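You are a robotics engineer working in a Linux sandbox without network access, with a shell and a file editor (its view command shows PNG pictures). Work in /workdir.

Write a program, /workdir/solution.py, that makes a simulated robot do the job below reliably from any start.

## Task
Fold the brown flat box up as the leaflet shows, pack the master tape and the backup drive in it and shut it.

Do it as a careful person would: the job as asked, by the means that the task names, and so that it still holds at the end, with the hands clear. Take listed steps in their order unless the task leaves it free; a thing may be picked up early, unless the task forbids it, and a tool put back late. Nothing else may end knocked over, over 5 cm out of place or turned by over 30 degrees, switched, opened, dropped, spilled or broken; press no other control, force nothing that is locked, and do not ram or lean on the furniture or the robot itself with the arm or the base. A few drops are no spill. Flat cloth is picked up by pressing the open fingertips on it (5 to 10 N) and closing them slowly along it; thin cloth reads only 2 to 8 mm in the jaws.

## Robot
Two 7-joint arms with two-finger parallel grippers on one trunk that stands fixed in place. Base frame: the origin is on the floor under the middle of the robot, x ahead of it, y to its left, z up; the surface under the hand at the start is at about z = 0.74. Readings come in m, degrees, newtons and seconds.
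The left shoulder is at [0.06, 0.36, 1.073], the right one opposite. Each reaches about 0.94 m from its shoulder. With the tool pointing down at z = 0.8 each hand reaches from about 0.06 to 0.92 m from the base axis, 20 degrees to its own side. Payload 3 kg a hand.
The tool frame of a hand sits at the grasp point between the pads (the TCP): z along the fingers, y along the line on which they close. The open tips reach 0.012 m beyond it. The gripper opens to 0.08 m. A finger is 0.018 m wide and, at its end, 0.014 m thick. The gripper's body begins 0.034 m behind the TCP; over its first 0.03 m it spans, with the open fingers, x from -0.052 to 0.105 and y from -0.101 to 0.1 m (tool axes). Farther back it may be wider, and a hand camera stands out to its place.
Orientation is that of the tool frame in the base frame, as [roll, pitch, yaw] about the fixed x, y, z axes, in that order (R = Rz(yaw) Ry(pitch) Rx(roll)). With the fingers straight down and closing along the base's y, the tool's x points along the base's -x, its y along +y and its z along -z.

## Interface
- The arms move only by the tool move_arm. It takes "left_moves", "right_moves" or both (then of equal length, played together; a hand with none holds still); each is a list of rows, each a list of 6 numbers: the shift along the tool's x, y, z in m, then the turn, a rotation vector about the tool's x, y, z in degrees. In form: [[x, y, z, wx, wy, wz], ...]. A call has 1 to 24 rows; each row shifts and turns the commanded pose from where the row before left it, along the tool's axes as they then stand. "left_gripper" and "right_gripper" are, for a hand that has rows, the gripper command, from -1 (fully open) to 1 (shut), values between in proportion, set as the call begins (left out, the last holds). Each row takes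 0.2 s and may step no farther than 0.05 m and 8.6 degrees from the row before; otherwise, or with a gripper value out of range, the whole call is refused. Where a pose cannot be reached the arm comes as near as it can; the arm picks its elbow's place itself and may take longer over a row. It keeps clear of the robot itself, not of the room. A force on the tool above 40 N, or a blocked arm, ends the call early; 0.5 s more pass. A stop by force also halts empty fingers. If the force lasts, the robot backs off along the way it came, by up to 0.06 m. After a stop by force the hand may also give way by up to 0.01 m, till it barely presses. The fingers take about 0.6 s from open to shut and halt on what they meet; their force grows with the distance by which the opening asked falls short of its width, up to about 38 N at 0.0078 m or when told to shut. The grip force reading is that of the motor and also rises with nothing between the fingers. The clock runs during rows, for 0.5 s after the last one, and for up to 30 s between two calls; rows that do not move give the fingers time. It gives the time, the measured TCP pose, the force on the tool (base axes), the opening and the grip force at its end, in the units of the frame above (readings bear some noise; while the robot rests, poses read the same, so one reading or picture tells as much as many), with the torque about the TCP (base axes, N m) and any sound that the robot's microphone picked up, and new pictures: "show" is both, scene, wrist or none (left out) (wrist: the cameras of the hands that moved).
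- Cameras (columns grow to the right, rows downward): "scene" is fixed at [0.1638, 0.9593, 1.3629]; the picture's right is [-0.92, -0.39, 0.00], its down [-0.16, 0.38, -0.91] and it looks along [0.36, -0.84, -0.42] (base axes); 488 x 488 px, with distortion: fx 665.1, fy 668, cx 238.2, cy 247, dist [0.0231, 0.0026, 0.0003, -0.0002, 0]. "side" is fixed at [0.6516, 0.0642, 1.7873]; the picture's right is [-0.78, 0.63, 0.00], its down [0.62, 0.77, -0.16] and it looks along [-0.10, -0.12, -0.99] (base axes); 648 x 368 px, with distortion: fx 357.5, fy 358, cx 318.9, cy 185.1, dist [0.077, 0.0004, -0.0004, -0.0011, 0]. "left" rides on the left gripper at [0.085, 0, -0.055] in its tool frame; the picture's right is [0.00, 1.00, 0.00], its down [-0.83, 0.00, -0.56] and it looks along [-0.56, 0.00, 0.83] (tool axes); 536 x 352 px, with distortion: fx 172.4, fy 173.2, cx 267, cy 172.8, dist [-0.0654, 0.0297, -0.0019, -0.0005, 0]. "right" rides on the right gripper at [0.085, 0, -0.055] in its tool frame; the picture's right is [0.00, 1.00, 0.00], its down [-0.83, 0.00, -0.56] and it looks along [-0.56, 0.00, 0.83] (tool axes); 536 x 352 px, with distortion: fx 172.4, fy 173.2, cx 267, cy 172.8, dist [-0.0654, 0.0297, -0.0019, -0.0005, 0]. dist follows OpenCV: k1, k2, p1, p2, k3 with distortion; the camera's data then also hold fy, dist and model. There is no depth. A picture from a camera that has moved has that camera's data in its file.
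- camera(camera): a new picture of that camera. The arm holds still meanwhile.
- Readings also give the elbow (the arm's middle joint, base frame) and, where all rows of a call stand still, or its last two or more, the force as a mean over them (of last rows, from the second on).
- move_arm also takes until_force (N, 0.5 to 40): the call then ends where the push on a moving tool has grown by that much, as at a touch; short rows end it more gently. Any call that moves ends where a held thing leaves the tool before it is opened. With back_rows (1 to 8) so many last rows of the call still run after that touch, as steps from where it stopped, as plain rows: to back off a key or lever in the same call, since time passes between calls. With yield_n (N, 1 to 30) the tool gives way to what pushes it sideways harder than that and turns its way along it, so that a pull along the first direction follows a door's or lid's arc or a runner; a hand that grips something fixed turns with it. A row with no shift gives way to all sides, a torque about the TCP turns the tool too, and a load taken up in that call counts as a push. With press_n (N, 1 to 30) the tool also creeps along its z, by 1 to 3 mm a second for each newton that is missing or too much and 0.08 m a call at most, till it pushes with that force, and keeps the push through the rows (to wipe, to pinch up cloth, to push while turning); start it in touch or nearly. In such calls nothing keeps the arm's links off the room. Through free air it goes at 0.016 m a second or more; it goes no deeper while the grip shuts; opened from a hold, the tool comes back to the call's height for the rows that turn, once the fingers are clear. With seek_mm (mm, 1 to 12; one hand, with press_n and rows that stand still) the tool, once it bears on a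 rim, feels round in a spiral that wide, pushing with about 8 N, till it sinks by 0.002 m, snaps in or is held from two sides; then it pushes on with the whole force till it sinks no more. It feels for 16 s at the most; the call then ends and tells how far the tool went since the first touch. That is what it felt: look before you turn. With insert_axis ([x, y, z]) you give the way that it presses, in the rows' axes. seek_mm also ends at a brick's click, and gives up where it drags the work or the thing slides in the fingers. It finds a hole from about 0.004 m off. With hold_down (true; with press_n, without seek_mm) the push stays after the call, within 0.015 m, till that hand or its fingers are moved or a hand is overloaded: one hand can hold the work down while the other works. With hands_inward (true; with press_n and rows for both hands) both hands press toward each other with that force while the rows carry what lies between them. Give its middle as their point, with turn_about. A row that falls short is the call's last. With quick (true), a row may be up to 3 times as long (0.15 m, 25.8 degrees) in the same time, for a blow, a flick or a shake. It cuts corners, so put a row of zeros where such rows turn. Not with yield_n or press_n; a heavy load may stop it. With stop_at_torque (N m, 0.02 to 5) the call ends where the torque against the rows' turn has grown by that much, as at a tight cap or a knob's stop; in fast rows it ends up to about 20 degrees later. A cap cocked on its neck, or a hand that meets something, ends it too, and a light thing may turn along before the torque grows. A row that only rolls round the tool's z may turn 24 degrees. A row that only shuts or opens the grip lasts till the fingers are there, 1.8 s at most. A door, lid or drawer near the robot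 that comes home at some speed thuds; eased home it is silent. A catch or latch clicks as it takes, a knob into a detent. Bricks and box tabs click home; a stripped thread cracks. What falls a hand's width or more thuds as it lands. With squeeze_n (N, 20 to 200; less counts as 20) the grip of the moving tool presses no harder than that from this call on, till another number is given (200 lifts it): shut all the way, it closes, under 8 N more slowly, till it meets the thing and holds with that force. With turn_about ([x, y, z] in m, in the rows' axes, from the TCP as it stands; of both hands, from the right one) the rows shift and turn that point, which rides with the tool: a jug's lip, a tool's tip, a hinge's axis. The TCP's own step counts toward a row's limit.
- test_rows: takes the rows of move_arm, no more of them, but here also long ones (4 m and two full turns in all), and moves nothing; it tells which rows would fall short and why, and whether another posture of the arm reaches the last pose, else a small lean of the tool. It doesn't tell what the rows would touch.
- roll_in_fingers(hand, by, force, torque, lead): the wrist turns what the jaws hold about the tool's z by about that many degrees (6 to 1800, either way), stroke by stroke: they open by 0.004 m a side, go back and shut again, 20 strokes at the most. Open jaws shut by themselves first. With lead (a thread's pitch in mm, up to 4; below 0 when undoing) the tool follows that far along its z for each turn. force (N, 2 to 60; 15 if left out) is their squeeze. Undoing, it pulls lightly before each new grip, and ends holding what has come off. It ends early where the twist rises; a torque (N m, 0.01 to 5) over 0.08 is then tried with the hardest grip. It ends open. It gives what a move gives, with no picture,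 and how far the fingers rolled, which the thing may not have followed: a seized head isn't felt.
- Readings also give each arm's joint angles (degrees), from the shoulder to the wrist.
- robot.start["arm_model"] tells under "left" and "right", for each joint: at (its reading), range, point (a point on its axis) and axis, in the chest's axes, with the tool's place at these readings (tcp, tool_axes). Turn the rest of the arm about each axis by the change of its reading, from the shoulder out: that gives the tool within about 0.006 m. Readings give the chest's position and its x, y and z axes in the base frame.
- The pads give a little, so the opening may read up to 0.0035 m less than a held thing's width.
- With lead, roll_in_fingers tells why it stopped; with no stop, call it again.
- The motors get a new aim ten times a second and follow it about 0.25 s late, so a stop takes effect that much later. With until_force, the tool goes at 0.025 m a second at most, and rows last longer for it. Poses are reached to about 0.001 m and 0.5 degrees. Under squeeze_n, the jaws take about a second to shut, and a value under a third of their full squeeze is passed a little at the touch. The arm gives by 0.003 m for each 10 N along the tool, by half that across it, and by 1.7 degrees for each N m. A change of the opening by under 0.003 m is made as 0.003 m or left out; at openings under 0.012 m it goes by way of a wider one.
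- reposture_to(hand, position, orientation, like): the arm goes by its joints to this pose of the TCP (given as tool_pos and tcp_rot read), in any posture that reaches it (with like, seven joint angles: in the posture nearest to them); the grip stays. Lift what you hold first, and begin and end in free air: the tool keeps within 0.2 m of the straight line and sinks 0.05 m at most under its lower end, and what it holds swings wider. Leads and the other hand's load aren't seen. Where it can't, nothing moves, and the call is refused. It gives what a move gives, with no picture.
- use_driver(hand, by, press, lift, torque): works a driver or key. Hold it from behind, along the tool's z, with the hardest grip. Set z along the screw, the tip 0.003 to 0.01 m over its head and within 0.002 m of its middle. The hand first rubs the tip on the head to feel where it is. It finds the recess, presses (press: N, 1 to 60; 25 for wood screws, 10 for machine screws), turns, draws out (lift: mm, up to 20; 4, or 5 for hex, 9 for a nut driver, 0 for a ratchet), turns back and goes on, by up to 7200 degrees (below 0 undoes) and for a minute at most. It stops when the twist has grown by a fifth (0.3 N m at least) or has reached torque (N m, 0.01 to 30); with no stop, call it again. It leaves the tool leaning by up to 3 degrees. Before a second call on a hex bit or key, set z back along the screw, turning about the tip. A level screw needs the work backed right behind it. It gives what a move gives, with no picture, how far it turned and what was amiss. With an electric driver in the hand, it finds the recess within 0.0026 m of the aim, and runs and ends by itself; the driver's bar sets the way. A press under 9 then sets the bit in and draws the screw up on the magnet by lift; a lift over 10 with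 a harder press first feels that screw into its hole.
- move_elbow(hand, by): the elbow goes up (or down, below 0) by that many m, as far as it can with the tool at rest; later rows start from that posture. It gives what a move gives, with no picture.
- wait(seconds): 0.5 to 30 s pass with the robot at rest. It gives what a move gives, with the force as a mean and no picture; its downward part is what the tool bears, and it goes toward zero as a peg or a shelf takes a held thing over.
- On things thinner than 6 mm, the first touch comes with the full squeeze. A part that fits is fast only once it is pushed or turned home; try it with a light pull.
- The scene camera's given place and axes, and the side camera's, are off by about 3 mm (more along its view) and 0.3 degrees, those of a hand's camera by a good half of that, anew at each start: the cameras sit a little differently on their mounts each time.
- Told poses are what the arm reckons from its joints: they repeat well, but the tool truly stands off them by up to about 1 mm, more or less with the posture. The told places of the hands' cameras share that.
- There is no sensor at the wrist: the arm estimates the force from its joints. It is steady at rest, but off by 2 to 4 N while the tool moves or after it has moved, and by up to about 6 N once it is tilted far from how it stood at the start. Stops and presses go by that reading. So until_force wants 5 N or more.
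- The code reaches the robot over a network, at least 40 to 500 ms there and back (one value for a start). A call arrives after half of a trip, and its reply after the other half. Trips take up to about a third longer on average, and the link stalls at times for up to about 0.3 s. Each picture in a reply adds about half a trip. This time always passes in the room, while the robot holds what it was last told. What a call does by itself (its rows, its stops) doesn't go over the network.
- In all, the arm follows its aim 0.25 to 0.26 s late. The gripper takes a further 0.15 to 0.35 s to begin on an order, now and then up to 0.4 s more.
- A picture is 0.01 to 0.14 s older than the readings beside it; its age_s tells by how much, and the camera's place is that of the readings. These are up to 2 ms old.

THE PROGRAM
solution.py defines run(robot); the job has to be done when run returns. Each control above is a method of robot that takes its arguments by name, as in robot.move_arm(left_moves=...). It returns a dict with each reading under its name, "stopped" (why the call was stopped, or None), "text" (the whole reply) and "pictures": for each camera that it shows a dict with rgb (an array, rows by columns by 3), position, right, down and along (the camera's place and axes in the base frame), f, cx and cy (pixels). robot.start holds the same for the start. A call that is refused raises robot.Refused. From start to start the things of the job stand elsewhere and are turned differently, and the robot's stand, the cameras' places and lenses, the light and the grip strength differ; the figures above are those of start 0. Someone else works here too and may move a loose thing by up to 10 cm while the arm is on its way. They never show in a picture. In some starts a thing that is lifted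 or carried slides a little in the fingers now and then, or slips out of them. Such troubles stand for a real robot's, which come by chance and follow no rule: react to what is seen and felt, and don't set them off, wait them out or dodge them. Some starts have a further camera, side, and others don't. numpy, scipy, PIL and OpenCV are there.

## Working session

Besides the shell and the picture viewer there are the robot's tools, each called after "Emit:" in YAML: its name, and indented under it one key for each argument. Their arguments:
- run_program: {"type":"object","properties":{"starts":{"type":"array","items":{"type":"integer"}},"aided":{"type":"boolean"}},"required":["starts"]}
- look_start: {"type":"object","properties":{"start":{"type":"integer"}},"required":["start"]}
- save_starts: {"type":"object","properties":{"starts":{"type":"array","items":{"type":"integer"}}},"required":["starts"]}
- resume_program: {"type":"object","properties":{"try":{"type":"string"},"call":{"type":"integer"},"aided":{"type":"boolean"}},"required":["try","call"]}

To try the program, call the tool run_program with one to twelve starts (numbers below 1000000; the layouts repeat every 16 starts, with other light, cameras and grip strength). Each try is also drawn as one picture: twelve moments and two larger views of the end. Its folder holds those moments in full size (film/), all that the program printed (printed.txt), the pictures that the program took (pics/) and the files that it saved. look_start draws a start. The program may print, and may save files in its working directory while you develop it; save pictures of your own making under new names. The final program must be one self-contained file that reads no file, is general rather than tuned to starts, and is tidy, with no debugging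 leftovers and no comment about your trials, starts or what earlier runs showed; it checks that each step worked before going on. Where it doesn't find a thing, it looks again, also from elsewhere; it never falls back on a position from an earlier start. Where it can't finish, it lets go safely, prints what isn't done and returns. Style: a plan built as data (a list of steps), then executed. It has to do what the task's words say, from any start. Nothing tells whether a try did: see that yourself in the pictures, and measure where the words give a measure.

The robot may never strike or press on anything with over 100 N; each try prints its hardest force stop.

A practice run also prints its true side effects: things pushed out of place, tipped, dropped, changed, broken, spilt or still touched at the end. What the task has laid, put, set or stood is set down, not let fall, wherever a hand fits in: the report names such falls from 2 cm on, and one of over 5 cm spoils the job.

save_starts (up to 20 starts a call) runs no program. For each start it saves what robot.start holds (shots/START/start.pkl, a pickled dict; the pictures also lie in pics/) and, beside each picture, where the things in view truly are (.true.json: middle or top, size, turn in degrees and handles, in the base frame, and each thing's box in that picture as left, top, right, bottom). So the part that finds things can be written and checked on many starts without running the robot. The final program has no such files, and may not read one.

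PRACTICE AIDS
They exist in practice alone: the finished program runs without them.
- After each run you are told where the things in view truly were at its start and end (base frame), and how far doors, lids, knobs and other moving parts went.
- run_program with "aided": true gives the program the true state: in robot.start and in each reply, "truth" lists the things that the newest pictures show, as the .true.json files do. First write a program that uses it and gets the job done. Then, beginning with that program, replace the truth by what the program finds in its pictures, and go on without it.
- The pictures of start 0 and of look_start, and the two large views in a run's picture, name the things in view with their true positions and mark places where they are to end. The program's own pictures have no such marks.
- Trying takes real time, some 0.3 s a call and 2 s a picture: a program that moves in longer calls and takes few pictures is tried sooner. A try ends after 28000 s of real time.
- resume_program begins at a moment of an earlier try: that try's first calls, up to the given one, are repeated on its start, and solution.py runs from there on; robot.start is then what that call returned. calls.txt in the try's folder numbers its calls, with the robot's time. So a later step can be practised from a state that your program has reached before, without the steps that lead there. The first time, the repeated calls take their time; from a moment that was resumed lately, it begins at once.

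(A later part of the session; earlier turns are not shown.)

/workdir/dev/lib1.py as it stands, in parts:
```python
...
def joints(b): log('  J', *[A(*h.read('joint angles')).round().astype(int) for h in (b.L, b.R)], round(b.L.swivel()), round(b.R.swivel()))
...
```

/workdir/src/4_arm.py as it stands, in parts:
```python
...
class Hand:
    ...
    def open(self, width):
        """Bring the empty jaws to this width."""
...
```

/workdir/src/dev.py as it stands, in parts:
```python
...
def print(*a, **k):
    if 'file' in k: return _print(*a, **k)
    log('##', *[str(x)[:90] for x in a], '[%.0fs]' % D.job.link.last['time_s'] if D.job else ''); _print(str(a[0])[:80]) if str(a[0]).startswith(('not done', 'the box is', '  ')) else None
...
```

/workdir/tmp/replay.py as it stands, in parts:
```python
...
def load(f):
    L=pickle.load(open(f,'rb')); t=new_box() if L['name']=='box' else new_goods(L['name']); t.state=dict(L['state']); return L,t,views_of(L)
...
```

```bash
cd /workdir; cat src/2_see.py; S=10 R=101 W=150 ./L | head -230
```

```text
# ------------------------------------------------------------------------------------------ seeing

CELL = 4  # the table is mapped in cells of this size, from this corner on
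CORNER = vec(100, -1000)
GRID = np.stack(np.meshgrid(np.arange(100, 1150, CELL), np.arange(-1000, 800, CELL), indexing='ij'), -1)
CONTRAST = vec(2.5, 2.5, 0.8)  # hue counts for more than brightness, which shadows change


def grid_at(z):
    return np.dstack([GRID, np.full(GRID.shape[:2], z)])


def fill_hull(image, points, value=1):
    hull = cv2.convexHull(np.round(np.clip(points, -9999, 9999) * 16).astype(np.int32))
    cv2.fillConvexPoly(image, hull, value, shift=4)


class Lens:
    """What is learnt about a hand's camera: how it sits on its mount and how it shows the table."""

    def __init__(self):
        self.mount = np.zeros(6)  # a shift and a turn, in the camera's axes
        self.table_colour = None

    def colours(self, rgb):
        red, green, blue = np.log(cv2.GaussianBlur(rgb.astype(np.float32), (0, 0), 0.7) + 3).transpose(2, 0, 1)
        image = np.dstack([red - green, blue - green, (red + green) / 2])
        if self.table_colour is None:
            pixels = image.reshape(-1, 3)
            greenness = -pixels[:, :2].sum(1)
            colour = np.median(pixels[greenness > np.percentile(greenness, 85)], 0)
            for _ in range(4):
                colour = np.median(pixels[np.linalg.norm(pixels[:, :2] - colour[:2], axis=1) < 0.08], 0)
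            self.table_colour = colour
        return image - self.table_colour


class View:
    """One picture of a hand's camera. Pixels that show the hand itself are blanked."""

    def __init__(self, picture, lens, tool, opening):
        self.picture, self.lens, self.f = picture, lens, picture['f']
        self.image = lens.colours(np.asarray(picture['rgb']))
        hand = np.zeros(self.image.shape[:2], np.uint8)
        for side in (-1, 1):
            finger = [(x, side * (opening / 2 + y), z) for x in (-12, 12)
                      for y, z in ((-2, 14), (17, 14), (-2, -12), (42, -35), (8, -35))]
            fill_hull(hand, self.pixels(tool.p + finger @ tool.axes.T))
        hand[int(self.pixels(tool.p + tool.axes @ (22, 0, -33))[1]):] = 1
        smooth = cv2.GaussianBlur(self.image, (0, 0), 0.8)
        self.kinds = np.linalg.norm(smooth[:, :, None, :2] - COLOURS[:, :2], axis=3).argmin(2)
        self.blank = hand > 0
        speck = abs(smooth[..., 2] - cv2.medianBlur(smooth[..., 2].copy(), 5)) > 0.06
        self.bare = (np.linalg.norm(smooth[..., :2], axis=2) < 0.09) & ~speck & ~self.blank
        self.image[self.blank] = np.nan

    def camera(self, mount=None):
        mount = self.lens.mount if mount is None else mount
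        axes = np.array([self.picture[key] for key in ('right', 'down', 'along')]).T
        return self.picture['position'] + axes @ mount[:3], axes @ rotation(mount[3:])

    def pixels(self, points):
        eye, axes = self.camera()
        x, y, z = np.moveaxis((points - eye) @ axes, -1, 0)
        x, y = (np.clip(v / np.maximum(z, 1e-3), -9, 9) for v in (x, y))
        k1, k2, p1, p2, k3 = self.picture.get('dist', [0] * 5)
        r = x * x + y * y
        scale = 1 + r * (k1 + r * (k2 + r * k3))
        u = self.picture['cx'] + self.f * (x * scale + 2 * p1 * x * y + p2 * (r + 2 * x * x))
        v = self.picture['cy'] + self.picture.get('fy', self.f) * (y * scale + p1 * (r + 2 * y * y) + 2 * p2 * x * y)
        return np.where(((z > 0) & (r < 9))[..., None], np.stack([u, v], -1), -99).astype(np.float32)

    def sample(self, image, points):
        return cv2.remap(image, self.pixels(points), None, cv2.INTER_LINEAR, borderValue=(np.nan,) * 4)

    def likeness(self, shows, points):
        """How much the picture speaks for a thing at each point, from 0 to 1; NaN where it isn't seen."""
        return self.sample(np.where(self.blank, np.nan, shows[self.kinds]).astype(np.float32), points)


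# Edges that a view should show: which rim points, the ray to the edge that was found near each, the
# direction across it, how far off it lay in pixels, how strong it is and how much it counts.
Edges = namedtuple('Edges', 'which rays across offset strength weight')


def find_edges(thing, state, view, panels, window, ground):
    """Look for the edges of these panels within `window` pixels of where the state puts them."""
    which = np.flatnonzero(panels[thing.owner])
    points, tangents = thing.rim(state, which)
    eye, axes = view.camera()
    rays, distance = unit(points - eye), np.linalg.norm(points - eye, axis=1)
    across = unit(np.cross(tangents, rays))
    length = np.linalg.norm(view.pixels(points + 3 * tangents) - view.pixels(points - 3 * tangents), axis=1)
    near, before = thing.cast(state, eye, rays - across * 0.7 / view.f, ground)
    far, after = thing.cast(state, eye, rays + across * 0.7 / view.f, ground)
    change = (after - before) * CONTRAST
    size = np.linalg.norm(change, axis=1)
    offsets = np.arange(-window - 1, window + 1.1, 0.5)
    profile = view.sample(view.image, eye + rays[:, None] + across[:, None] * offsets[:, None] / view.f)
    slope = np.einsum('nsk,nk->ns', profile[:, 4:] - profile[:, :-4], change * CONTRAST)
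    slope, offsets = slope / np.maximum(size, 0.5)[:, None] ** 2, offsets[2:-2]
    shown = (size > 0.2) & (np.minimum(near, far) > distance - 4) & np.isfinite(slope[:, len(offsets) // 2])
    slope = np.nan_to_num(slope[shown])
    best = (slope * np.exp(-0.5 * (offsets / window) ** 2)).argmax(1)
    peak = np.maximum(slope, 1e-6) ** 3 * (abs(offsets - offsets[best, None]) < 1.6)
    offset = peak @ offsets / peak.sum(1)
    rays = rays[shown] + across[shown] * offset[:, None] / view.f
    across = unit(across[shown] - rays * (offset / view.f)[:, None])
    strength = np.clip(slope[np.arange(len(best)), best] / 0.4, 0, 1)
    weight = np.minimum(size / 0.6, 1) ** 2 * np.minimum(length / 5, 1)
    return Edges(which[shown], rays @ axes, across @ axes, offset, strength, weight[shown])


def fit(thing, state, views, spread, panels, windows, ground=TABLE, lens=None):
    """Move the keys of `spread` (and the mount of `lens`) until the edges of `panels` match the views."""
    keys = list(spread)
    start = vec(*[state[key] for key in keys], *(lens.mount if lens else ()))
    sigma = vec(*spread.values(), *((2, 2, 2, 0.2, 0.2, 0.2) if lens else ()))
    least = vec(*[0 if key in PANELS and 'ear' not in key else -np.inf for key in keys], *[-np.inf] * 6 * bool(lens))
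    values = start.copy()

    def misses(values, found):
        trial, mount = {**state, **dict(zip(keys, values))}, values[len(keys):] if lens else None
        out = []
        for view, edges in zip(views, found):
            eye, axes = view.camera(mount)
            rays = unit(thing.rim(trial, edges.which)[0] - eye) @ axes
            out.append((rays * edges.across).sum(1) * view.f)
        return np.concatenate(out)

    for window in windows:
        found = [find_edges(thing, state, view, panels, window, ground) for view in views]
        trust = np.concatenate([edges.weight * edges.strength ** 2 for edges in found])
        miss = misses(values, found)
        jacobian = np.array([misses(values + step, found) - miss for step in np.eye(len(values)) * 0.01]).T / 0.01
        step = np.zeros(len(values))
        for scale in (window, window / 2, window / 4, max(window / 8, 0.5)):
            weight = 0.4 * trust / (1 + ((miss + jacobian @ step) / scale) ** 2)
            step = -np.linalg.solve((jacobian.T * weight) @ jacobian + np.diag(sigma ** -2),
                                    (jacobian.T * weight) @ miss + (values - start) / sigma ** 2)
        values = np.maximum(values + step, least)
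        state = {**state, **dict(zip(keys, values))}
        if lens:
            lens.mount = values[len(keys):].copy()
    return state


def support(thing, state, views, panels, ground=TABLE):
    """How much edge the views bear out, and how much they should show."""
    found = [find_edges(thing, state, view, panels, 2, ground) for view in views]
    return vec(sum(edges.weight @ (edges.strength * np.exp(-(edges.offset / 2) ** 2)) for edges in found),
               sum(edges.weight.sum() for edges in found))


def search(thing, state, views, yaws, radius):
    """The state, within `radius` of the given one, whose silhouette best matches the views' colours."""
    half = int(max(np.linalg.norm(c[:, :2], axis=1).max() for c in thing.corners) / CELL) + 8
    plane, here = state['z'] + thing.thickness, vec(state['x'], state['y'])
    maps = [np.nan_to_num(view.likeness(thing.shows, grid_at(plane)) - 0.4) for view in views]
    best, top = state, -np.inf
    for yaw in yaws:
        score, hulls = 0, thing.hulls({**state, 'yaw': yaw})
        for view, seen in zip(views, maps):
            eye, shape = view.camera()[0], np.zeros((2 * half + 1,) * 2, np.uint8)
            for hull in hulls:
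                shadow = eye + (hull - eye) * ((eye[2] - plane) / np.maximum(eye[2] - hull[:, 2:], 20))
                fill_hull(shape, (shadow[:, 1::-1] - here[::-1]) / CELL + half)
            ring = cv2.dilate(shape, np.ones((7, 7), np.uint8)) - shape
            score = score + cv2.filter2D(seen, -1, shape / (shape.sum() + 1) - ring / (ring.sum() + 1))
        score[np.linalg.norm(GRID - here, axis=2) > radius] = -np.inf
        if score.max() > top:
            top, (x, y) = score.max(), GRID.reshape(-1, 2)[score.argmax()]
            best = {**state, 'x': x, 'y': y, 'yaw': yaw}
    return best


def recognise(thing, views, creases=None, radius=120, turn=24, ground=TABLE):
    """The state that the views show, and the share of its edges that they bear out.

    `creases` gives the range of each crease whose angle is in doubt.
    """
    creases, state = creases or {}, thing.state
    loose = thing.hanging_on(creases)
    everything = np.ones_like(loose)
    place = {'x': 10, 'y': 10, 'yaw': 5}

    def best(states, panels):
        return max(states, key=lambda s: support(thing, s, views, panels, ground) @ (1, -0.3))

    starts = [state, search(thing, state, views, state['yaw'] + np.arange(-turn, turn + 1, 6), radius)]
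    state = best([fit(thing, s, views, place, ~loose, (10, 6, 3, 2), ground) for s in starts], ~loose)
    if creases:
        angles = dict.fromkeys(creases, 20)
        tries = itertools.product(*[np.linspace(a, b, 2 + int((b - a) / 14)) for a, b in creases.values()])
        state = best([fit(thing, {**state, **dict(zip(creases, t))}, views, angles, loose, (7, 4, 2), ground)
                      for t in tries], loose)
        bent = {name: 5 for name in thing.names[1:] if abs(state[name]) > 5}
        state = fit(thing, state, views, {**place, **bent, **angles}, everything, (4, 3, 2), ground)
    borne_out, expected = support(thing, state, views, everything, ground)
    return state, borne_out / max(expected, 12 + len(thing.points) / 60)


== runs/101_start10
0 ## look over the table [0s]
10 see box 4 [526 -40 -105] q0.63 err [-3.5 -0 0.7] 
10 see master 4 [392 156 -168] q0.82 err [-2.3 -0.6 0.6] 
10 see backup 4 [559 211 -120] q0.80 err [-3 3 -0] 
10 -> look over the table OK
10 room edge 256 wall -672
10 ## choose where to fold [13s]
10 place [526.5 -40 -105.3] [-19 -9 99 69] -> 0:520,-8,-105 6:520,16,-75 12:412,4,-70 15:496,-20,-65 min -11.0
10 -> choose where to fold OK
10 ## move the master tape out of the way [13s]
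13 see master 1 [394 159 -169] q0.77 err [0.1 1.6 -0.4] 
25 see master 1 [613 370 -60] q0.80 err [-4 -0.1 0.1] 
25 -> move the master tape out of the way OK
25 ## move the backup drive out of the way [52s]
29 see backup 1 [562 214 -120] q0.87 err [0.1 6 -0.3] 
41 see backup 1 [339 519 -0] q0.84 err [-2.2 -1.8 -0.1] 
41 -> move the backup drive out of the way OK
41 ## feel the table with the right hand [86s]
41 place [526.5 -40 -105.3] [-19 -9 99 69] -> 0:520,-8,-105 6:520,16,-75 12:412,4,-70 15:496,-20,-65 min -11.0
46 see box 1 [524 -42 -106] q0.75 err [-5.6 -1.8 -0.2] 
57 see box 1 [500 68 -108] q0.86 err [-2.5 3.8 -0.2] 
62 see box 1 [503 62 -108] q0.78 err [0.2 -1.7 -0.4] 
68 -> feel the table with the right hand OK
68 ## feel the table with the left hand [136s]
73 see box 1 [498 63 -108] q0.75 err [-4.9 -1.7 -0.3] 
79 -> feel the table with the left hand OK
79 ## calibrate the cameras [160s]
81 see box 1 [498 63 -108] q0.75 err [-5.4 -1.6 -0.3] 
84 see box 1 [508 65 -108] q0.79 err [5.2 -0.4 -0.3] 
90 see box 1 [501 63 -108] q0.75 err [-1.8 -1.9 -0.4] 
93 see box 1 [506 66 -108] q0.78 err [3 1.2 -0.4] 
94 -> calibrate the cameras OK
94 mount [1.7 3.4 1.1 -2.4 0.9 0.1 -1.2 -0.6 740.5] [1.7 0.8 2.3 0 0.9 0.1 0 0 740.2]
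94 ## fold up the left side [189s]
98 see box 1 [503 64 -108] q0.92 err [-0.1 -0.8 -0.2] 
106 STOP in row 6 (left hand): the force on the tool passed its limit at 40 N (the readings are from after the stop); the commanded pose is now the me
106 ## the left hand stopped in row 6 (left hand): the force on the tool passed its limit at 40 [214s]
119 see box 2 [502 64 -108] q0.80 err [-0.7 0 -0.3] LS 1/0 
119 ## fold up the left side [238s]
124 see box 1 [504 64 -108] q0.94 err [0.5 0.3 -0 ] 
138 STOP in row 3 (right hand): the force on the tool passed its limit at 40 N (the readings are from after the stop); the commanded pose is now the m
138 ## the left hand stopped in row 3 (right hand): the force on the tool passed its limit at 4 [277s]
151 see box 2 [499 54 -107] q0.78 err [-0.6 -0.8 -0.9] LS 86/89 LFE 0/-39 
151 ## fold up the right side [302s]
156 see box 1 [500 56 -107] q0.82 err [-0.4 1 -0.6] LBE 0/-39 LFE 0/-39 
164 STOP in row 4 (right hand): the force on the tool passed its limit at 40 N (the readings are from after the stop); the commanded pose is now the m
164 ## the right hand stopped in row 4 (right hand): the force on the tool passed its limit at [328s]
176 see box 2 [500 54 -107] q0.78 err [0.3 -0.5 -0.7] RS 0/0 LBE 0/-39 LFE 0/-39 
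176 ## fold up the right side [351s]
181 see box 1 [501 56 -107] q0.90 err [0.7 1.1 -0.7] LBE 0/-39 LFE 0/-39 
203 see box 1 [504 59 -107] q0.85 err [-0.4 1 0.1] RS 89/89 LBE 0/-39 LFE 0/-39 
203 -> fold up the right side OK
203 ## turn in the right front ear [404s]
210 see box 1 [504 57 -107] q0.73 err [-0.2 -0.9 0.3] LBE 0/-39 LFE 0/-39 
227 see box 1 [505 57 -107] q0.86 err [0.5 1.5 0.2] LBE 0/-39 RFE 53/52 LFE 0/-39 
227 -> turn in the right front ear NOT OK
227 ## turn in the right front ear [456s]
234 see box 1 [505 56 -106] q0.74 err [1.3 0.4 1 ] LBE 0/-39 LFE 0/-39 
250 see box 1 [505 57 -106] q0.85 err [0.2 1.6 -0.1] LBE 0/-39 RFE 83/82 LFE 0/-39 
250 -> turn in the right front ear OK
250 ## turn in the right back ear [506s]
257 see box 1 [505 56 -106] q0.80 err [0 0.5 -0.3] LBE 0/-39 LFE 0/-39 
272 see box 1 [505 56 -106] q0.86 err [0.3 0.9 -0.1] RBE 82/82 LBE 0/-39 LFE 0/-39 
272 -> turn in the right back ear OK
272 ## turn in the left front ear [560s]
279 see box 1 [506 55 -106] q0.77 err [1.1 0.3 -0.1] LBE 0/-39 LFE 0/-39 
295 see box 1 [506 55 -106] q0.91 err [0.7 -0.6 -0.3] LBE 0/-39 LFE 80/82 
295 -> turn in the left front ear OK
295 ## turn in the left back ear [608s]
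302 see box 1 [504 57 -106] q0.80 err [-1.3 0.5 0 ] LBE 0/-39 
315 see box 1 [506 56 -106] q0.92 err [0.5 -0.5 0 ] LBE 6/83 
315 -> turn in the left back ear NOT OK
315 ## turn in the left back ear [657s]
322 see box 1 [503 57 -106] q0.84 err [-1.6 0.5 0.3] LBE 6/83 
335 see box 1 [504 56 -106] q0.93 err [0.3 -1.3 0.4] LBE 7/86 
335 -> turn in the left back ear NOT OK
335 ## turn in the left back ear [705s]
342 see box 1 [502 57 -105] q0.85 err [-1.7 -0.1 0.7] LBE 7/86 
355 see box 1 [504 56 -105] q0.93 err [0.8 -0.7 -0.2] LBE 88/88 
355 -> turn in the left back ear OK
355 ## crease the inner wall [753s]
355 place [503.8 56.3 -105.2] [31 -7 87 -6] -> 0:520,28,-75 3:412,4,-70 6:496,-20,-65 min -11.0
357 see box 1 [501 58 -105] q0.80 err [-1.8 1.1 0.4] 
367 see box 1 [524 29 -75] q0.86 err [1.1 -0.5 0.1] 
371 see box 1 [525 29 -75] q0.84 err [2.3 -0.2 -0 ] 
386 STOP in row 6 (right hand): the force on the tool passed its limit at 40 N (the readings are from after the stop); the commanded pose is now the m
386 ## the right hand stopped in row 6 (right hand): the force on the tool passed its limit at [812s]
398 see box 2 [530 30 -75] q0.88 err [1 -0.2 0.3] IW 29/31 
398 ## crease the inner wall [837s]
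403 see box 1 [533 30 -75] q0.84 err [3.6 -0.1 0.1] 
420 see box 1 [530 30 -75] q0.89 err [0.4 1 0.1] IW 64/65 
420 -> crease the inner wall NOT OK
420 ## crease the inner wall [884s]
427 see box 1 [528 29 -75] q0.76 err [-2.4 -0.1 -0.3] 
445 see box 1 [531 29 -75] q0.90 err [-0.4 1.2 0.1] IW 65/67 
445 -> crease the inner wall NOT OK
445 ## crease the inner wall [938s]
445 place [530.6 29.2 -74.9] [3 -1 99 38] -> 0:520,28,-75 3:412,4,-70 6:496,-20,-65 min -11.0
450 see box 1 [529 29 -75] q0.83 err [-1.7 1.3 0.1] 
460 see box 1 [523 27 -75] q0.90 err [0.7 -0.6 0.2] 
464 see box 1 [519 27 -75] q0.75 err [-2.7 -0.6 -0.5] 
482 see box 1 [522 28 -75] q0.91 err [0.4 1.4 0.3] IW 68/70 
482 -> crease the inner wall OK
482 ## raise the front wall [1013s]
489 see box 1 [522 29 -74] q0.77 err [-0.1 1.5 0.7] 
496 STOP in row 4 (right hand): the force on the tool passed its limit at 40 N (the readings are from after the stop); the commanded pose is now the m
496 ## the right hand stopped in row 4 (right hand): the force on the tool passed its limit at [1041s]
509 see box 2 [524 28 -75] q0.87 err [1.4 0.5 0.3] FW 0/-0 IW 69/80 
509 ## raise the front wall [1069s]
514 see box 1 [525 28 -75] q0.86 err [2.1 0.6 -0 ] IW 69/80 
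535 see box 1 [527 28 -75] q0.89 err [-0.5 0.6 0.2] FW 48/40 IW 69/88 
535 -> raise the front wall OK
535 ## lock the inner wall in its slots [1118s]
542 see box 1 [522 24 -75] q0.75 err [-5.3 -2.7 0.2] FW 48/40 IW 69/88 
572 SND heard: click, click
581 see box 1 [521 24 -76] q0.92 err [-0.5 1.3 -0.7] LFE 82/90 FW 91/89 WT 88/80 IW 91/99 
581 -> lock the inner wall in its slots OK
581 ## fold up the flap [1202s]
581 place [521.5 24.3 -75.7] [5 -112 99 -59] -> 0:412,4,-70 3:496,-20,-65 min -11.0
585 see box 1 [525 25 -76] q0.79 err [2.9 1.5 -0.8] LFE 82/90 WT 88/80 IW 91/99 
591 TXT right hand out of reach, approached as far as the arm can: row 2 (row 2: joint 6 at its end (1 is at the shoulder); short by 0.008 m and 0.0 d
596 see box 1 [426 7 -70] q0.91 err [-0.5 0.8 -0.3] LFE 82/90 WT 88/80 IW 91/99 
596 place [425.5 6.8 -70.3] [95 -7 99 48] -> 0:412,4,-70 3:496,-20,-65 min -11.0
598 see box 1 [429 7 -71] q0.79 err [2.9 1 -0.5] LFE 82/90 WT 88/80 IW 91/99 
608 see box 1 [409 4 -70] q0.91 err [-1.2 1.8 -0.1] LFE 82/90 WT 88/80 IW 91/99 
612 see box 1 [410 4 -70] q0.95 err [-0.3 2 -0.2] LFE 82/90 WT 88/80 IW 91/99 
630 TXT right hand out of reach, approached as far as the arm can: row 4 (row 4: the arm would meet the other arm; short by 0.014 m and 0.0 degrees)
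630 ## the right hand fell short [1299s]
638 see box 2 [410 4 -70] q0.91 err [0.6 0.7 0.3] LF 53/0 WT 88/80 IW 91/99 
638 ## fold up the left wing [1318s]
643 see box 1 [410 3 -69] q0.88 err [1.2 -0.4 0.5] WT 88/80 IW 91/99 
667 see box 1 [413 1 -70] q0.91 err [1 -0.4 -0.7] LW 98/97 WT 90/80 IW 90/99 
667 -> fold up the left wing OK
667 ## fold up the right wing [1373s]
671 see box 1 [412 3 -70] q0.88 err [-0.3 2.1 -0.9] WT 90/80 IW 90/99 
697 see box 1 [413 3 -69] q0.90 err [-0.4 1.5 -0.5] RW 96/97 WT 90/79 IW 89/100 
697 -> fold up the right wing OK
697 ## raise the back wall [1430s]
697 place [412.6 2.5 -69.5] [76 -7 99 26] -> 0:496,-20,-65 min -11.0
699 see box 1 [415 2 -70] q0.78 err [2.5 1.2 -0.7] WT 90/79 IW 89/100 
712 see box 1 [494 -20 -65] q0.91 err [-0.8 0.8 -0.3] WT 90/79 IW 89/100 
719 see box 1 [492 -21 -65] q0.83 err [-2.8 0.2 -0.4] WT 90/79 IW 89/100 
740 see box 1 [495 -21 -65] q0.87 err [0 -0.7 -0.4] BW 27/33 LID 19/11 LW 101/90 WT 90/79 IW 89/100 
740 -> raise the back wall NOT OK
740 ## raise the back wall [1519s]
746 see box 1 [496 -19 -66] q0.83 err [1 1.4 -0.5] LID 19/11 LW 101/90 WT 90/79 IW 89/100 
764 see box 1 [495 -20 -65] q0.89 err [0.1 -0.9 -0.5] BW 30/35 LID 22/15 LW 101/91 WT 91/79 IW 89/100 
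764 -> raise the back wall OK
764 ## pack the master tape [1568s]
765 see box 1 [495 -20 -65] q0.89 err [0.1 -0.8 -0.5] LW 101/91 WT 91/79 IW 89/100 
770 see master 1 [616 373 -60] q0.85 err [-1.2 2.7 -0 ] 
788 see master 1 [479 18 -155] q0.62 err [4.9 2.5 0.4] 
788 -> pack the master tape OK
788 ## pack the backup drive [1621s]
792 see box 1 [495 -20 -65] q0.87 err [0.1 -1 -0.3] LW 101/91 WT 91/79 IW 89/100 
796 see backup 1 [344 521 0] q0.86 err [3.1 0.5 0 ] 
808 see backup 1 [506 -52 24] q0.86 err [-1.2 -0.2 -1.1] 
808 -> pack the backup drive OK
808 ## shut the lid [1661s]
812 see box 1 [497 -23 -65] q0.87 err [0.8 -1 0.6] LW 101/91 WT 91/79 IW 89/100 
816 REFUSED reposture_to was refused: it found no way there; nothing moved
817 STOP in row 13 (left hand): the arm was blocked; the commanded pose is now the measured one
817 TXT left hand out of reach, approached as far as the arm can: row 13 (row 13: the arm is stretched; short by 0.012 m and 5.0 degrees)
817 ## the left hand stopped in row 13 (left hand): the arm was blocked; the commanded pose is [1681s]
824 see box 2 [497 -23 -65] q0.90 err [1.1 -0.8 0.6] BW 30/35 LID 22/15 LW 98/91 WT 91/79 IW 89/100 4.7s
824 ## shut the lid [1699s]
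828 see box 1 [498 -23 -66] q0.88 err [1.7 -0.6 0.4] LID 22/15 LW 98/91 WT 91/79 IW 89/100 
832 REFUSED reposture_to was refused: it found no way there; nothing moved
833 STOP in row 13 (left hand): the arm was blocked; the commanded pose is now the measured one
833 TXT left hand out of reach, approached as far as the arm can: row 13 (row 13: the arm is stretched; short by 0.013 m and 5.0 degrees)
833 ## the left hand stopped in row 13 (left hand): the arm was blocked; the commanded pose is [1724s]
840 see box 2 [497 -22 -66] q0.91 err [1.3 -0.1 0.4] BW 29/35 LID 23/15 WT 90/79 IW 89/100 4.4s
840 ## shut the lid [1742s]
844 see box 1 [498 -23 -66] q0.88 err [2.1 -0.7 0.4] LID 23/15 WT 90/79 IW 89/100 
848 REFUSED reposture_to was refused: it found no way there; nothing moved
849 STOP in row 13 (left hand): the arm was blocked; the commanded pose is now the measured one
849 TXT left hand out of reach, approached as far as the arm can: row 13 (row 13: the arm is stretched; short by 0.014 m and 5.0 degrees)
849 ## the left hand stopped in row 13 (left hand): the arm was blocked; the commanded pose is [1767s]
850 STOP (left hand): the arm was blocked; the commanded pose is now the measured one
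851 STOP in row 4 (left hand): the arm was blocked; the commanded pose is now the measured one
857 see box 2 [497 -22 -66] q0.91 err [1.5 0.1 0.3] BW 30/35 LID 22/15 WT 90/79 IW 89/100 4.4s
857 ## shut the lid [1784s]
861 see box 1 [499 -23 -66] q0.88 err [2.9 -0.7 0.2] LID 22/15 WT 90/79 IW 89/100 
865 REFUSED reposture_to was refused: it found no way there; nothing moved
866 TXT left hand out of reach, approached as far as the arm can: row 13 (row 13: the arm is stretched; short by 0.015 m and 5.0 degrees)
867 TXT left hand out of reach, approached as far as the arm can: row 1 (row 1: the arm is stretched; short by 0.016 m and 5.0 degrees)
868 STOP in row 2 (left hand): the arm was blocked (hand on something outside); the commanded pose is now the measured one
868 ## the left hand stopped in row 2 (left hand): the arm was blocked (hand on something outsi [1811s]
875 see box 2 [496 -23 -66] q0.69 err [-0.4 -0.9 0.2] BW 104/35 LID 76/15 WT 90/79 IW 89/100 4.4s
877 ## not done: shut the lid [1842s]
877 real 2002s
```

```bash
cd /workdir; nproc; free -g | head -2; ls runs | tail -30 | tr '\n' ' '; ls runs/101_start10 | grep -v -E "^(look|snap)" ; grep -n "def lift" -A32 dev/ops.py | cut -c1-220
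```

```text
2
               total        used        free      shared  buff/cache   available
Mem:               3           0           3           0           0           3
079_start7 080_start7 081_start7 082_start7 083_start7 084_start7 085_start7 086_start7 087_start7 088_start7 089_start7 090_start7 091_start7 092_start9 093_start1 093_start9 094_start9 095_start9 096_start9 097_start1 097_start3 097_start9 098_start7 099_start0 099_start3 099_start9 100_start3 101_start0 101_start10 101_start12 calls.txt
film
film.png
joints.pkl
log.txt
pics
printed.txt
solution.py
89:def lift(b, h, X, x=-20):
90-    def G(a, lean):
91-        p = A(0, 76.5, 1.5)+43*A(0, cosd(a*.6), sind(a*.6))+143*A(0, cosd(a), sind(a))+16*A(0, -sind(a), cosd(a))
92-        return X.pose((x, *p[1:]), 180, (0, -lean))
93-    h.over(G(0, 0), w=40, z=80); h.grip(0, 3, squeeze_n=20); h.jaw(2)
94-    h.go(*[G(a, a*.8) for a in (10, 20, 30, 40, 50, 58)], step=15); st(h, X, 'lift'); look(b, 'side')
95-    h.go(*[G(a, a*.8) for a in (45, 30, 18)], step=15); st(h, X, 'lower'); look(b, 'side')
96-    h.jaw(40); h.shift(h.R[:, 2]*-35); look(b, 'side')
97-def lidpt(bw, psi, r, h):
98-    return A(76.5, 1.5)+43*A(cosd(bw), sind(bw))+r*A(cosd(psi), sind(psi))+h*A(-sind(psi), cosd(psi))
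99-def winglift(b, h, X, p0=0, top=122, r=70, x=-83):
100-    def G(a): return X.pose((x, *lidpt(max(0, a-15)*.36 if a > p0 else 0, a, r, 20)), 90, (0, -a*.49), at=(0, 0, 0))
101-    h.over(G(p0), w=36, z=110); h.grip(0, 3, squeeze_n=20); h.jaw(2)
102-    h.go(*[G(a) for a in np.linspace(p0, top, 11)[1:]], step=15); st(h, X, 'lift'); look(b, 'side')
103-    h.go(*[G(a) for a in np.linspace(top, 50, 8)[1:]], step=15); st(h, X, 'lower'); look(b, 'side')
104-    h.jaw(36); h.shift(h.R[:, 2]*-50); look(b, 'side')
105-def backwall(b, h, X, x=0, y0=250):
106-    def P(y, z): return X.pose((x, y, z), 90, (0, 24), at=C)
107-    def arc(t): return P(74.5+43*cosd(t), 43*sind(t)-7.5) if t < 66 else P(76.5+34*cosd(t)+1.5*sind(t), 1.5+34*sind(t)-1.5*cosd(t))
108-    h.over(P(y0, 12), w=0, z=170)
109-    h.go(P(130, 9), P(117, 9), step=15); st(h, X, 'bw', C); look(b, 'side')
110-    for ts in ((30, 40, 50), (60, 70, 80), (90, 100)):
111-        ok = h.go(*[arc(t) for t in ts], step=5); st(h, X, 'bw', C); look(b, 'side')
112-        if not ok: break
113-    h.go(*[arc(t) for t in (85, 70, 55, 40)], P(140, 20), step=8); look(b, 'side')
114-def slide(g, X, Y):
115-    g.sync(); M = Y.R@X.R.T
116-    g.go((Y.o+M@(g.p-X.o), M@g.R), step=10, deg=3)
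117-def crease(b, h, X, hinge, out, L=43, end=165, press=0):
118-    d = vec(out)
119-    def P(r, z, lean=15): return X.pose(A(*hinge, z)+d*r, out, d[:2]*lean, C)
120-    def arc(t):
121-        rho = np.interp(t, (100, 125), (L-9, L-7))
```

```bash
cd /workdir; sed -n 98,108p runs/101_start10/calls.txt | cut -c1-400; sed -n 378,388p runs/101_start10/calls.txt | cut -c1-400; R=101 S=0 G="STOP|TXT|NOT|##" W=140 ./L | head -50;  R=101 S=12 G="STOP|TXT|NOT|##" W=140 ./L | head -50
```

```text
98 199.6 s camera
99 202.6 s move_arm
100 204.3 s move_arm
101 206.1 s move_arm
102 207.5 s move_arm
103 208.7 s move_arm
104 209.7 s move_arm
105 211.3 s move_arm
106 213.7 s move_arm
107 214.9 s move_arm
108 216.7 s move_arm
378 799.1 s move_arm
379 800.1 s move_arm
380 801.8 s move_arm
381 803.7 s move_arm
382 805.4 s move_arm
383 807.2 s move_arm
384 808.8 s move_arm
385 810.0 s move_arm
386 812.2 s move_arm
387 813.4 s move_arm
388 815.2 s move_arm
== runs/101_start0
0 ## look over the table [0s]
10 ## choose where to fold [12s]
10 ## move the master tape out of the way [12s]
26 ## move the backup drive out of the way [51s]
43 ## feel the table with the right hand [81s]
67 ## feel the table with the left hand [121s]
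76 ## calibrate the cameras [140s]
89 ## fold up the left side [162s]
117 ## fold up the right side [209s]
131 STOP in row 6 (right hand): the force on the tool passed its limit at 40 N (the readings are from after the stop); the commanded pose is
131 ## the right hand stopped in row 6 (right hand): the force on the tool passed its limit at [234s]
143 ## fold up the right side [254s]
170 ## turn in the right front ear [302s]
188 ## turn in the right back ear [340s]
220 ## turn in the left front ear [410s]
238 ## turn in the left back ear [448s]
254 ## crease the inner wall [488s]
269 STOP in row 6 (right hand): the force on the tool passed its limit at 40 N (the readings are from after the stop); the commanded pose is
269 ## the right hand stopped in row 6 (right hand): the force on the tool passed its limit at [512s]
281 ## crease the inner wall [535s]
297 TXT right hand out of reach, approached as far as the arm can: row 5 (row 5: the arm would meet the other arm; short by 0.009 m and 6.0 
300 TXT right hand out of reach, approached as far as the arm can: row 23 (row 23: the arm would meet the other arm; short by 0.005 m and 0.
308 ## raise the front wall [585s]
320 STOP in row 4 (right hand): the force on the tool passed its limit at 40 N (the readings are from after the stop); the commanded pose is
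320 ## the right hand stopped in row 4 (right hand): the force on the tool passed its limit at [608s]
332 ## raise the front wall [631s]
376 ## the box does not stay where it is [721s]
382 ## raise the front wall [736s]
392 STOP in row 14 (right hand): the arm was blocked (forearm on something outside); the commanded pose is now the measured one
392 ## the right hand stopped in row 14 (right hand): the arm was blocked (forearm on something [760s]
398 ## raise the front wall [777s]
442 ## the box does not stay where it is [869s]
450 ## not done: raise the front wall [893s]
== runs/101_start12
0 ## look over the table [0s]
10 ## choose where to fold [12s]
10 ## move the master tape out of the way [12s]
28 ## move the backup drive out of the way [55s]
45 ## feel the table with the right hand [91s]
54 ## feel the table with the left hand [105s]
63 ## calibrate the cameras [123s]
77 ## fold up the left side [145s]
89 STOP in row 6 (left hand): the force on the tool passed its limit at 40 N (the readings are from after the stop); the commanded pose is n
89 ## the left hand stopped in row 6 (left hand): the force on the tool passed its limit at 40 [164s]
102 ## fold up the left side [185s]
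114 STOP in row 4 (left hand): the force on the tool passed its limit at 40 N (the readings are from after the stop); the commanded pose is 
114 ## the left hand stopped in row 4 (left hand): the force on the tool passed its limit at 40 [206s]
126 ## fold up the left side [227s]
143 TXT left hand out of reach, approached as far as the arm can: row 20 (row 20: the arm would meet the other arm; short by 0.005 m and 1.0
143 ## the left hand fell short [258s]
148 TXT left hand out of reach, approached as far as the arm can: row 2 (row 2: the arm would meet the other arm; short by 0.009 m and 0.0 d
158 ## fold up the left side [281s]
171 TXT left hand out of reach, approached as far as the arm can: row 20 (row 20: the arm would meet the other arm; short by 0.006 m and 2.0
171 ## the left hand fell short [306s]
176 TXT left hand out of reach, approached as far as the arm can: row 2 (row 2: the arm would meet the other arm; short by 0.01 m and 0.0 de
188 ## not done: fold up the left side [338s]
```

```bash
cd /workdir; cat > tmp/jt.py <<'E'
import pickle,sys,numpy as np
np.set_printoptions(precision=1,suppress=True,linewidth=200)
f=open('/workdir/runs/%s/joints.pkl'%sys.argv[1],'rb'); a,b=int(sys.argv[2]),int(sys.argv[3])
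while 1:
    try: n,h,c,rows,j,p,r,F=pickle.load(f)
    except EOFError: break
    if a<=n<=b: print(n,h[0],c[:4],len(rows) if rows else '',np.round(j).astype(int),(np.array(p)*1000-(0,0,740)).round(1),np.round(r).astype(int),np.array(F))
E
python3 tmp/jt.py 101_start10 98 108; echo; python3 tmp/jt.py 101_start10 124 139;echo; python3 tmp/jt.py 101_start10 156 165; grep -n "def crease" -A30 dev/ops.py | sed -n 6,40p | cut -c1-200
```

```text
99 l move 2 [  -8   12   23  139   19   33 -110] [525.2 211.3 128. ] [-180   15   72] [0.6 1.1 1.2]
100 r move 4 [ -7  47  40 120 -58  22   4] [507.1   7.7  24.6] [-180   12 -108] [ 1.7 -0.7  0.8]
101 r move 6 [ -6  48  39 120 -59  22   5] [507.9   8.   16.8] [-180   12 -108] [ 1.1 -0.1  1.4]
102 r move 3 [ -6  48  39 119 -59  22   5] [507.8   8.1  16.4] [-180   12 -108] [-2.  -3.4 15.4]
103 r move 2 [ -6  48  39 119 -59  22   5] [507.9   8.2  16.3] [-180   12 -108] [-3.5 -4.9 22.8]
104 r move 1 [ -6  48  39 119 -59  22   4] [507.9   8.2  16.3] [-180   12 -108] [-3.9 -5.6 25.5]
105 l move 4 [ 11  29   5 137 -11  15 -82] [523.1 209.1  13.4] [-180    0   72] [ 0.4 -0.2 -0.1]
106 l move 6 [ 12  29   5 137 -11  15 -80] [521.6 203.6  12.8] [180   0  72] [0.1 0.8 0.1]
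107 l move 2 [ 12  28   5 137 -11  15 -80] [521.4 203.5  16. ] [180   0  72] [ 1.8  0.6 -1. ]
108 l move 5 [ 10  20   8 139  -9  21 -82] [521.4 203.8  65.9] [180   0  72] [ 0.4  0.6 -1. ]

125 l move 2 [  -9   12   24  139   19   33 -110] [523.7 211.1 128.2] [-180   15   72] [1.3 0.8 1.5]
126 r move 4 [ 10  39  24 123 -30  13 -14] [508.4   8.8  25.3] [-180   12 -108] [ 2.4 -0.1  0.2]
127 r move 6 [ 11  40  23 123 -31  12 -14] [508.6   8.5  16.9] [-180   12 -108] [1.5 1.  1.1]
128 r move 3 [ 11  40  23 123 -31  12 -14] [508.7   8.6  16.6] [-180   12 -108] [-2.2 -2.5 14.3]
129 r move 2 [ 11  40  23 123 -31  12 -14] [508.8   8.7  16.5] [-180   12 -108] [-4.1 -3.9 21.3]
130 r move 1 [ 11  40  23 123 -31  12 -14] [508.9   8.7  16.4] [-180   12 -108] [-3.  -3.3 25.1]
131 l move 4 [ 10  29   6 137 -11  15 -82] [522.5 209.2  13.4] [-180    0   72] [ 0.9  0.6 -0.4]
132 l move 6 [ 12  29   5 137 -11  15 -80] [521.  203.3  12.4] [-180    0   73] [ 3.3 15.9  8.1]
133 l move 3 [ 12  24   7 138 -10  19 -80] [515.9 189.6  45.5] [-180    0   72] [ 1.8 14.2  5.6]
134 l move 3 [  8  22   8 139  -9  20 -84] [522.7 210.4  57.4] [-180    0   72] [ 1.1  0.5 -0.9]
135 l move 3 [ -2  30  16 137   0  16 -95] [523.2 211.2  15.7] [-180    8   72] [ 0.3 -0.1 -0.2]
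136 l move 22 [ 21  25   7 136  -9  19 -72] [495.2 121.5  39. ] [180   0  72] [ 0.2  9.1 14.7]
137 l move 10 [ 21  27   7 136 -10  18 -72] [493.4 116.3  28.1] [180   0  72] [-6.2 -1.5 26.5]
138 l move 16 [ 18  27   9 136  -8  17 -74] [494.7 117.1  32.7] [180   2  72] [-0.1 -1.5  4.2]
139 l move 2 [ 18  26   9 136  -8  18 -74] [495.  117.2  35.5] [180   2  72] [1.4 0.4 2.8]

157 r move 2 [-13  10  48 151  10  11 -49] [432.6 -79.2 127.3] [ 180   15 -107] [0.6 1.2 1.7]
158 l move 2 [ -9  21  36 130   0  31 -82] [534.5  96.8 131. ] [180  12  73] [ 0.2  0.1 -0.5]
159 l move 4 [ -2  36  26 128  -9  19 -79] [534.6  98.7  25.1] [180  12  73] [0.2 0.  1.4]
160 l move 6 [ -1  37  25 128  -9  18 -78] [534.4  98.5  16.9] [180  12  73] [1.1 0.6 1. ]
161 l move 3 [ -1  37  25 127 -10  18 -78] [534.5  98.4  16.5] [180  12  73] [-3.2  2.2 14.9]
162 l move 2 [ -1  37  25 127 -10  18 -78] [534.6  98.3  16.4] [180  12  73] [-5.6  3.  22.4]
163 l move 1 [ -1  37  25 127 -10  18 -78] [534.9  98.3  16.5] [180  12  73] [-7.3  3.5 27.2]
164 r move 4 [ 20  28  13 139 -24  15 -18] [433.5 -77.9  12.4] [ 180    0 -106] [1.2 0.3 1. ]
165 l move 2 [ -1  36  25 128 -10  19 -78] [534.5  98.5  19.9] [180  12  73] [ 1.1  1.1 -0.2]
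122-        return P(rho*cosd(t)+1.5*sind(t), 1.5+rho*sind(t)-1.5*cosd(t), np.interp(t, (100, 160), (15, 2)))
123-    h.over(P(L+6, 7), w=0, z=60)
124-    h.go(P(L-3, 7), P(.73*L, .68*L-8), *[arc(t) for t in range(50, end-5, 15)], arc(end), step=7); st(h, X, 'push', C)
125-    if press: h.press(press, 10)
126-    st(h, X, 'end', C); look(b, h.name)
127-    back = min(75, .56*end-18)
128-    h.go(*[arc(t) for t in np.arange(end-15, back, -15)], arc(back), P(L*cosd(back)+8, L+14), step=8)
129-def raise_lid(b, h, X, r=70, x=-80.5):
130-    def G(bw, lid): return X.pose((x, *lidpt(bw, bw+lid, r, 20)), 90, (0, -(bw+lid)*.48), at=(0, 0, 0))
131-    h.over(G(0, 0), w=36, z=110); h.grip(0, 3, squeeze_n=20); h.jaw(2)
132-    for path in (((2, 10), (5, 22), (10, 35), (18, 45), (30, 47), (45, 45)), ((58, 38), (70, 30), (80, 23), (88, 17)), ((75, 29), (60, 44), (45, 60)), ((44, 45), (42, 30))):
133-        h.go(*[G(*a) for a in path], step=12); st(h, X, 'lift'); look(b, 'side')
134-    h.jaw(36); h.shift(h.R[:, 2]*-45); look(b, 'side')
135-def item(b, name):
136-    for t in b.truth:
137-        if t['name'] == name:
138-            log('  item', name, t['centre'], t['yaw'], t['tilt']); return Frame(t['centre'][0]*1000, t['centre'][1]*1000, t['yaw']), t['size'][1]*1000
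139-def pack(b, h, X, name, x):
140-    look(b, 'side'); I, w = item(b, name)
141-    az = 0 if abs(wrap(I.yaw-150)) < 90 else 180
142-    h.over(I.pose((0, 0, 4), az), w=w+14, z=120); h.grip(0, 4, squeeze_n=30); st(h, I, 'grip')
143-    h.up(70); h.grip(None, 3); st(h, I, 'lifted')
144-    q = X.inv(h.p); h.free((X.pose((-230, q[1], 58), 0)[0], h.R), X.pose((-230, 0, 58), -90))
145-    h.over(X.pose((x, 0, 14), -90), z=70); h.go(X.pose((x, 0, 6.5), -90), step=3, until_force=6); st(h, X, 'set')
146-    h.grip(w+7, 4); st(h, X, 'open'); h.up(64); look(b, h.name); item(b, name)
147-def shut(b, h, g, X, x=0):
```

```bash
cd /workdir; grep -n "^def " dev/ops.py | cut -c1-110 | tr '\n' ';'; echo; sed -n 1,32p dev/ops.py | cut -c1-230; for r in 080 085 090 095 098 099; do echo $r; grep -h -A12 "def lift" runs/${r}_start*/solution.py | grep -E "hand.go|for z|stay" | head -3 | cut -c1-150; done; for d in runs/0[789]*; do echo -n "$(basename $d):$(grep -c 'passed its limit' $d/log.txt 2>/dev/null) "; done
```

```text
1:def vec(az): return A(cosd(az), sind(az), 0);2:def ang(b, k):;5:def pry(b, h, X, edge, out, az, N=21, l0=2.4, last=((0, 8, 3), (0, 6, 3))):;21:def pry_until(b, h, k, edge, out, az, **kw):;26:def hold(g, X, x, y, lean=12, w=80, z=110):;30:def holdat(g, X, xy, az, lean=12, z=110):;32:def servo(h, pose, cap=33, n=4):;37:def overfold(b, h, X, hinge, out, az, L=43, lean=15, end=160):;49:def ear(b, h, X, s, f, end=168):;58:def clamp(g, X, s, y, lean=22, z=90, low=17):;62:def unclamp(g, z=80):;64:def chain(b, h, X, x=45):;75:def aside(h, X, y=0, z=130):;78:def lock(b, h, X, x=45):;89:def lift(b, h, X, x=-20):;97:def lidpt(bw, psi, r, h):;99:def winglift(b, h, X, p0=0, top=122, r=70, x=-83):;105:def backwall(b, h, X, x=0, y0=250):;114:def slide(g, X, Y):;117:def crease(b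, h, X, hinge, out, L=43, end=165, press=0):;129:def raise_lid(b, h, X, r=70, x=-80.5):;135:def item(b, name):;139:def pack(b, h, X, name, x):;147:def shut(b, h, g, X, x=0):;
def vec(az): return A(cosd(az), sind(az), 0)
def ang(b, k):
    for t in b.truth:
        if SHORT.get(t['name'][15:]) == k: return t['now']
def pry(b, h, X, edge, out, az, N=21, l0=2.4, last=((0, 8, 3), (0, 6, 3))):
    d = vec(out)
    p = A(*edge, 1.5)-d*36
    h.over(X.pose(p+(0, 0, 10), az, d[:2]*l0), z=110, w=80)
    h.go(X.pose(p-(0, 0, 8), az, d[:2]*l0), step=3, until_force=5)
    s = -np.sign(h.R[:, 1]@X.R@d)      # tool y of the inner finger
    def rep(t): h.sync(); st(h, X, t+' %.1f g%.0f' % (np.linalg.norm(unturn(X.R.T@h.R, 0)[1]), h.read('grip_force')))
    h.call([[0, s*.002, 0, 0, 0, 0]]*2, 75, squeeze_n=20)
    h.call([[0, 0, 0, s*1.7, 0, 0]]+[[0]*6]*5, press_n=N, insert_axis=h.axis())
    for k, a, n in ((2, 8, 4), (0, 8, 3))+last:
        stop = h.call([[0, 0, 0, s*.1, 0, 0]]*k+[[0, 0, 0, s*a/n, 0, 0]]*n, 0, turn_about=[0, s*(h.width/2000+.004), .012], squeeze_n=20, press_n=N, insert_axis=h.axis())
        rep('roll')
        if stop or h.read('grip_force') < 3: break
    j = -s*h.R[:, 1]; w = h.width
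    h.shift(j*4+A(0, 0, 9), w=min(80, w+8), step=5)
    h.go((h.p+X.R@d*12+A(0, 0, 10), h.R), (h.p+X.R@d*16+A(0, 0, 80), h.R), step=15)
def pry_until(b, h, k, edge, out, az, **kw):
    for i in range(4):
        X = look(b, h.name, k); a = ang(b, k)
        if a > 16: return X
        pry(b, h, X, edge, out, az, **kw)
def hold(g, X, x, y, lean=12, w=80, z=110):
    s = 1 if g.name == 'right' else -1
    land(g, X, (s*x, y, 3), 90-s*90, (s*lean, 0), w=w, n=23, at=(9, 0, 12), z=z)
C = (-9, 0, 12)
def holdat(g, X, xy, az, lean=12, z=110):
    land(g, X, (*xy, 3), az, vec(az)[:2]*lean, w=80, n=23, at=(9, 0, 12), z=z)
def servo(h, pose, cap=33, n=4):
080
            hand.go(frame(self.toe(radius, 0.5, 0)), frame(self.toe(radius, -4, 0)), step=6)
                hand.go(frame(self.toe(radius, 0.5, 0)), frame(self.toe(radius, -4, 0)), step=6)
            hand.go(*[frame(self.toe(radius * cos(a) + 1.5 * sin(a), radius * sin(a), 0)) for a in (18, 36, 54)])
085
            hand.go(frame(self.toe(radius, 0.5, 0)), frame(self.toe(radius, -4, 0)), step=6)
                hand.go(frame(self.toe(radius, 0.5, 0)), frame(self.toe(radius, -4, 0)), step=6)
            hand.go(*[frame(self.toe(radius * cos(a) + 1.5 * sin(a), radius * sin(a), 0)) for a in (18, 36, 54)])
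090
                hand.go(*[frame(self.toe(radius - further, z, 0)) for z in (0.5, -4)], step=6)
            hand.go(*[frame(self.toe(radius * cos(a) + 1.5 * sin(a) - further, radius * sin(a), lean))
095
                hand.go(*[frame(self.toe(radius - further, z, 0)) for z in (0.5, -4)], step=6)
            hand.go(*[frame(self.toe(radius * cos(a) + 1.5 * sin(a) - further, radius * sin(a), lean))
098
                hand.go(*[frame(self.toe(radius - further, z, 0)) for z in (0.5, -4)], step=6)
            hand.go(*[frame(self.toe(radius * cos(a) + 1.5 * sin(a) - further, radius * sin(a), lean))
099
                hand.go(*[frame(self.toe(radius - further, z, 0)) for z in (0.5, 0.5, 0.5, -4)], step=6)
            hand.go(*[frame(self.toe(radius * cos(a) + 1.5 * sin(a) - further, radius * sin(a), lean))
                hand.go(*[frame(self.toe(radius - further, z, 0)) for z in (0.5, 0.5, 0.5, -4)], step=6)
070_start7:1 071_start7:0 072_start7:0 073_start7:0 074_start7:0 075_start7:0 076_start7:0 077_start7:0 078_start7:1 079_start7:1 080_start7:0 081_start7:0 082_start7:0 083_start7:1 084_start7:1 085_start7:2 086_start7:2 087_start7:0 088_start7:0 089_start7:0 090_start7:0 091_start7:0 092_start9:0 093_start1:0 093_start9:8 094_start9:8 095_start9:3 096_start9:1 097_start1:2 097_start3:8 097_start9:0 098_start7:2 099_start0:0 099_start3:8 099_start9:0 
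```

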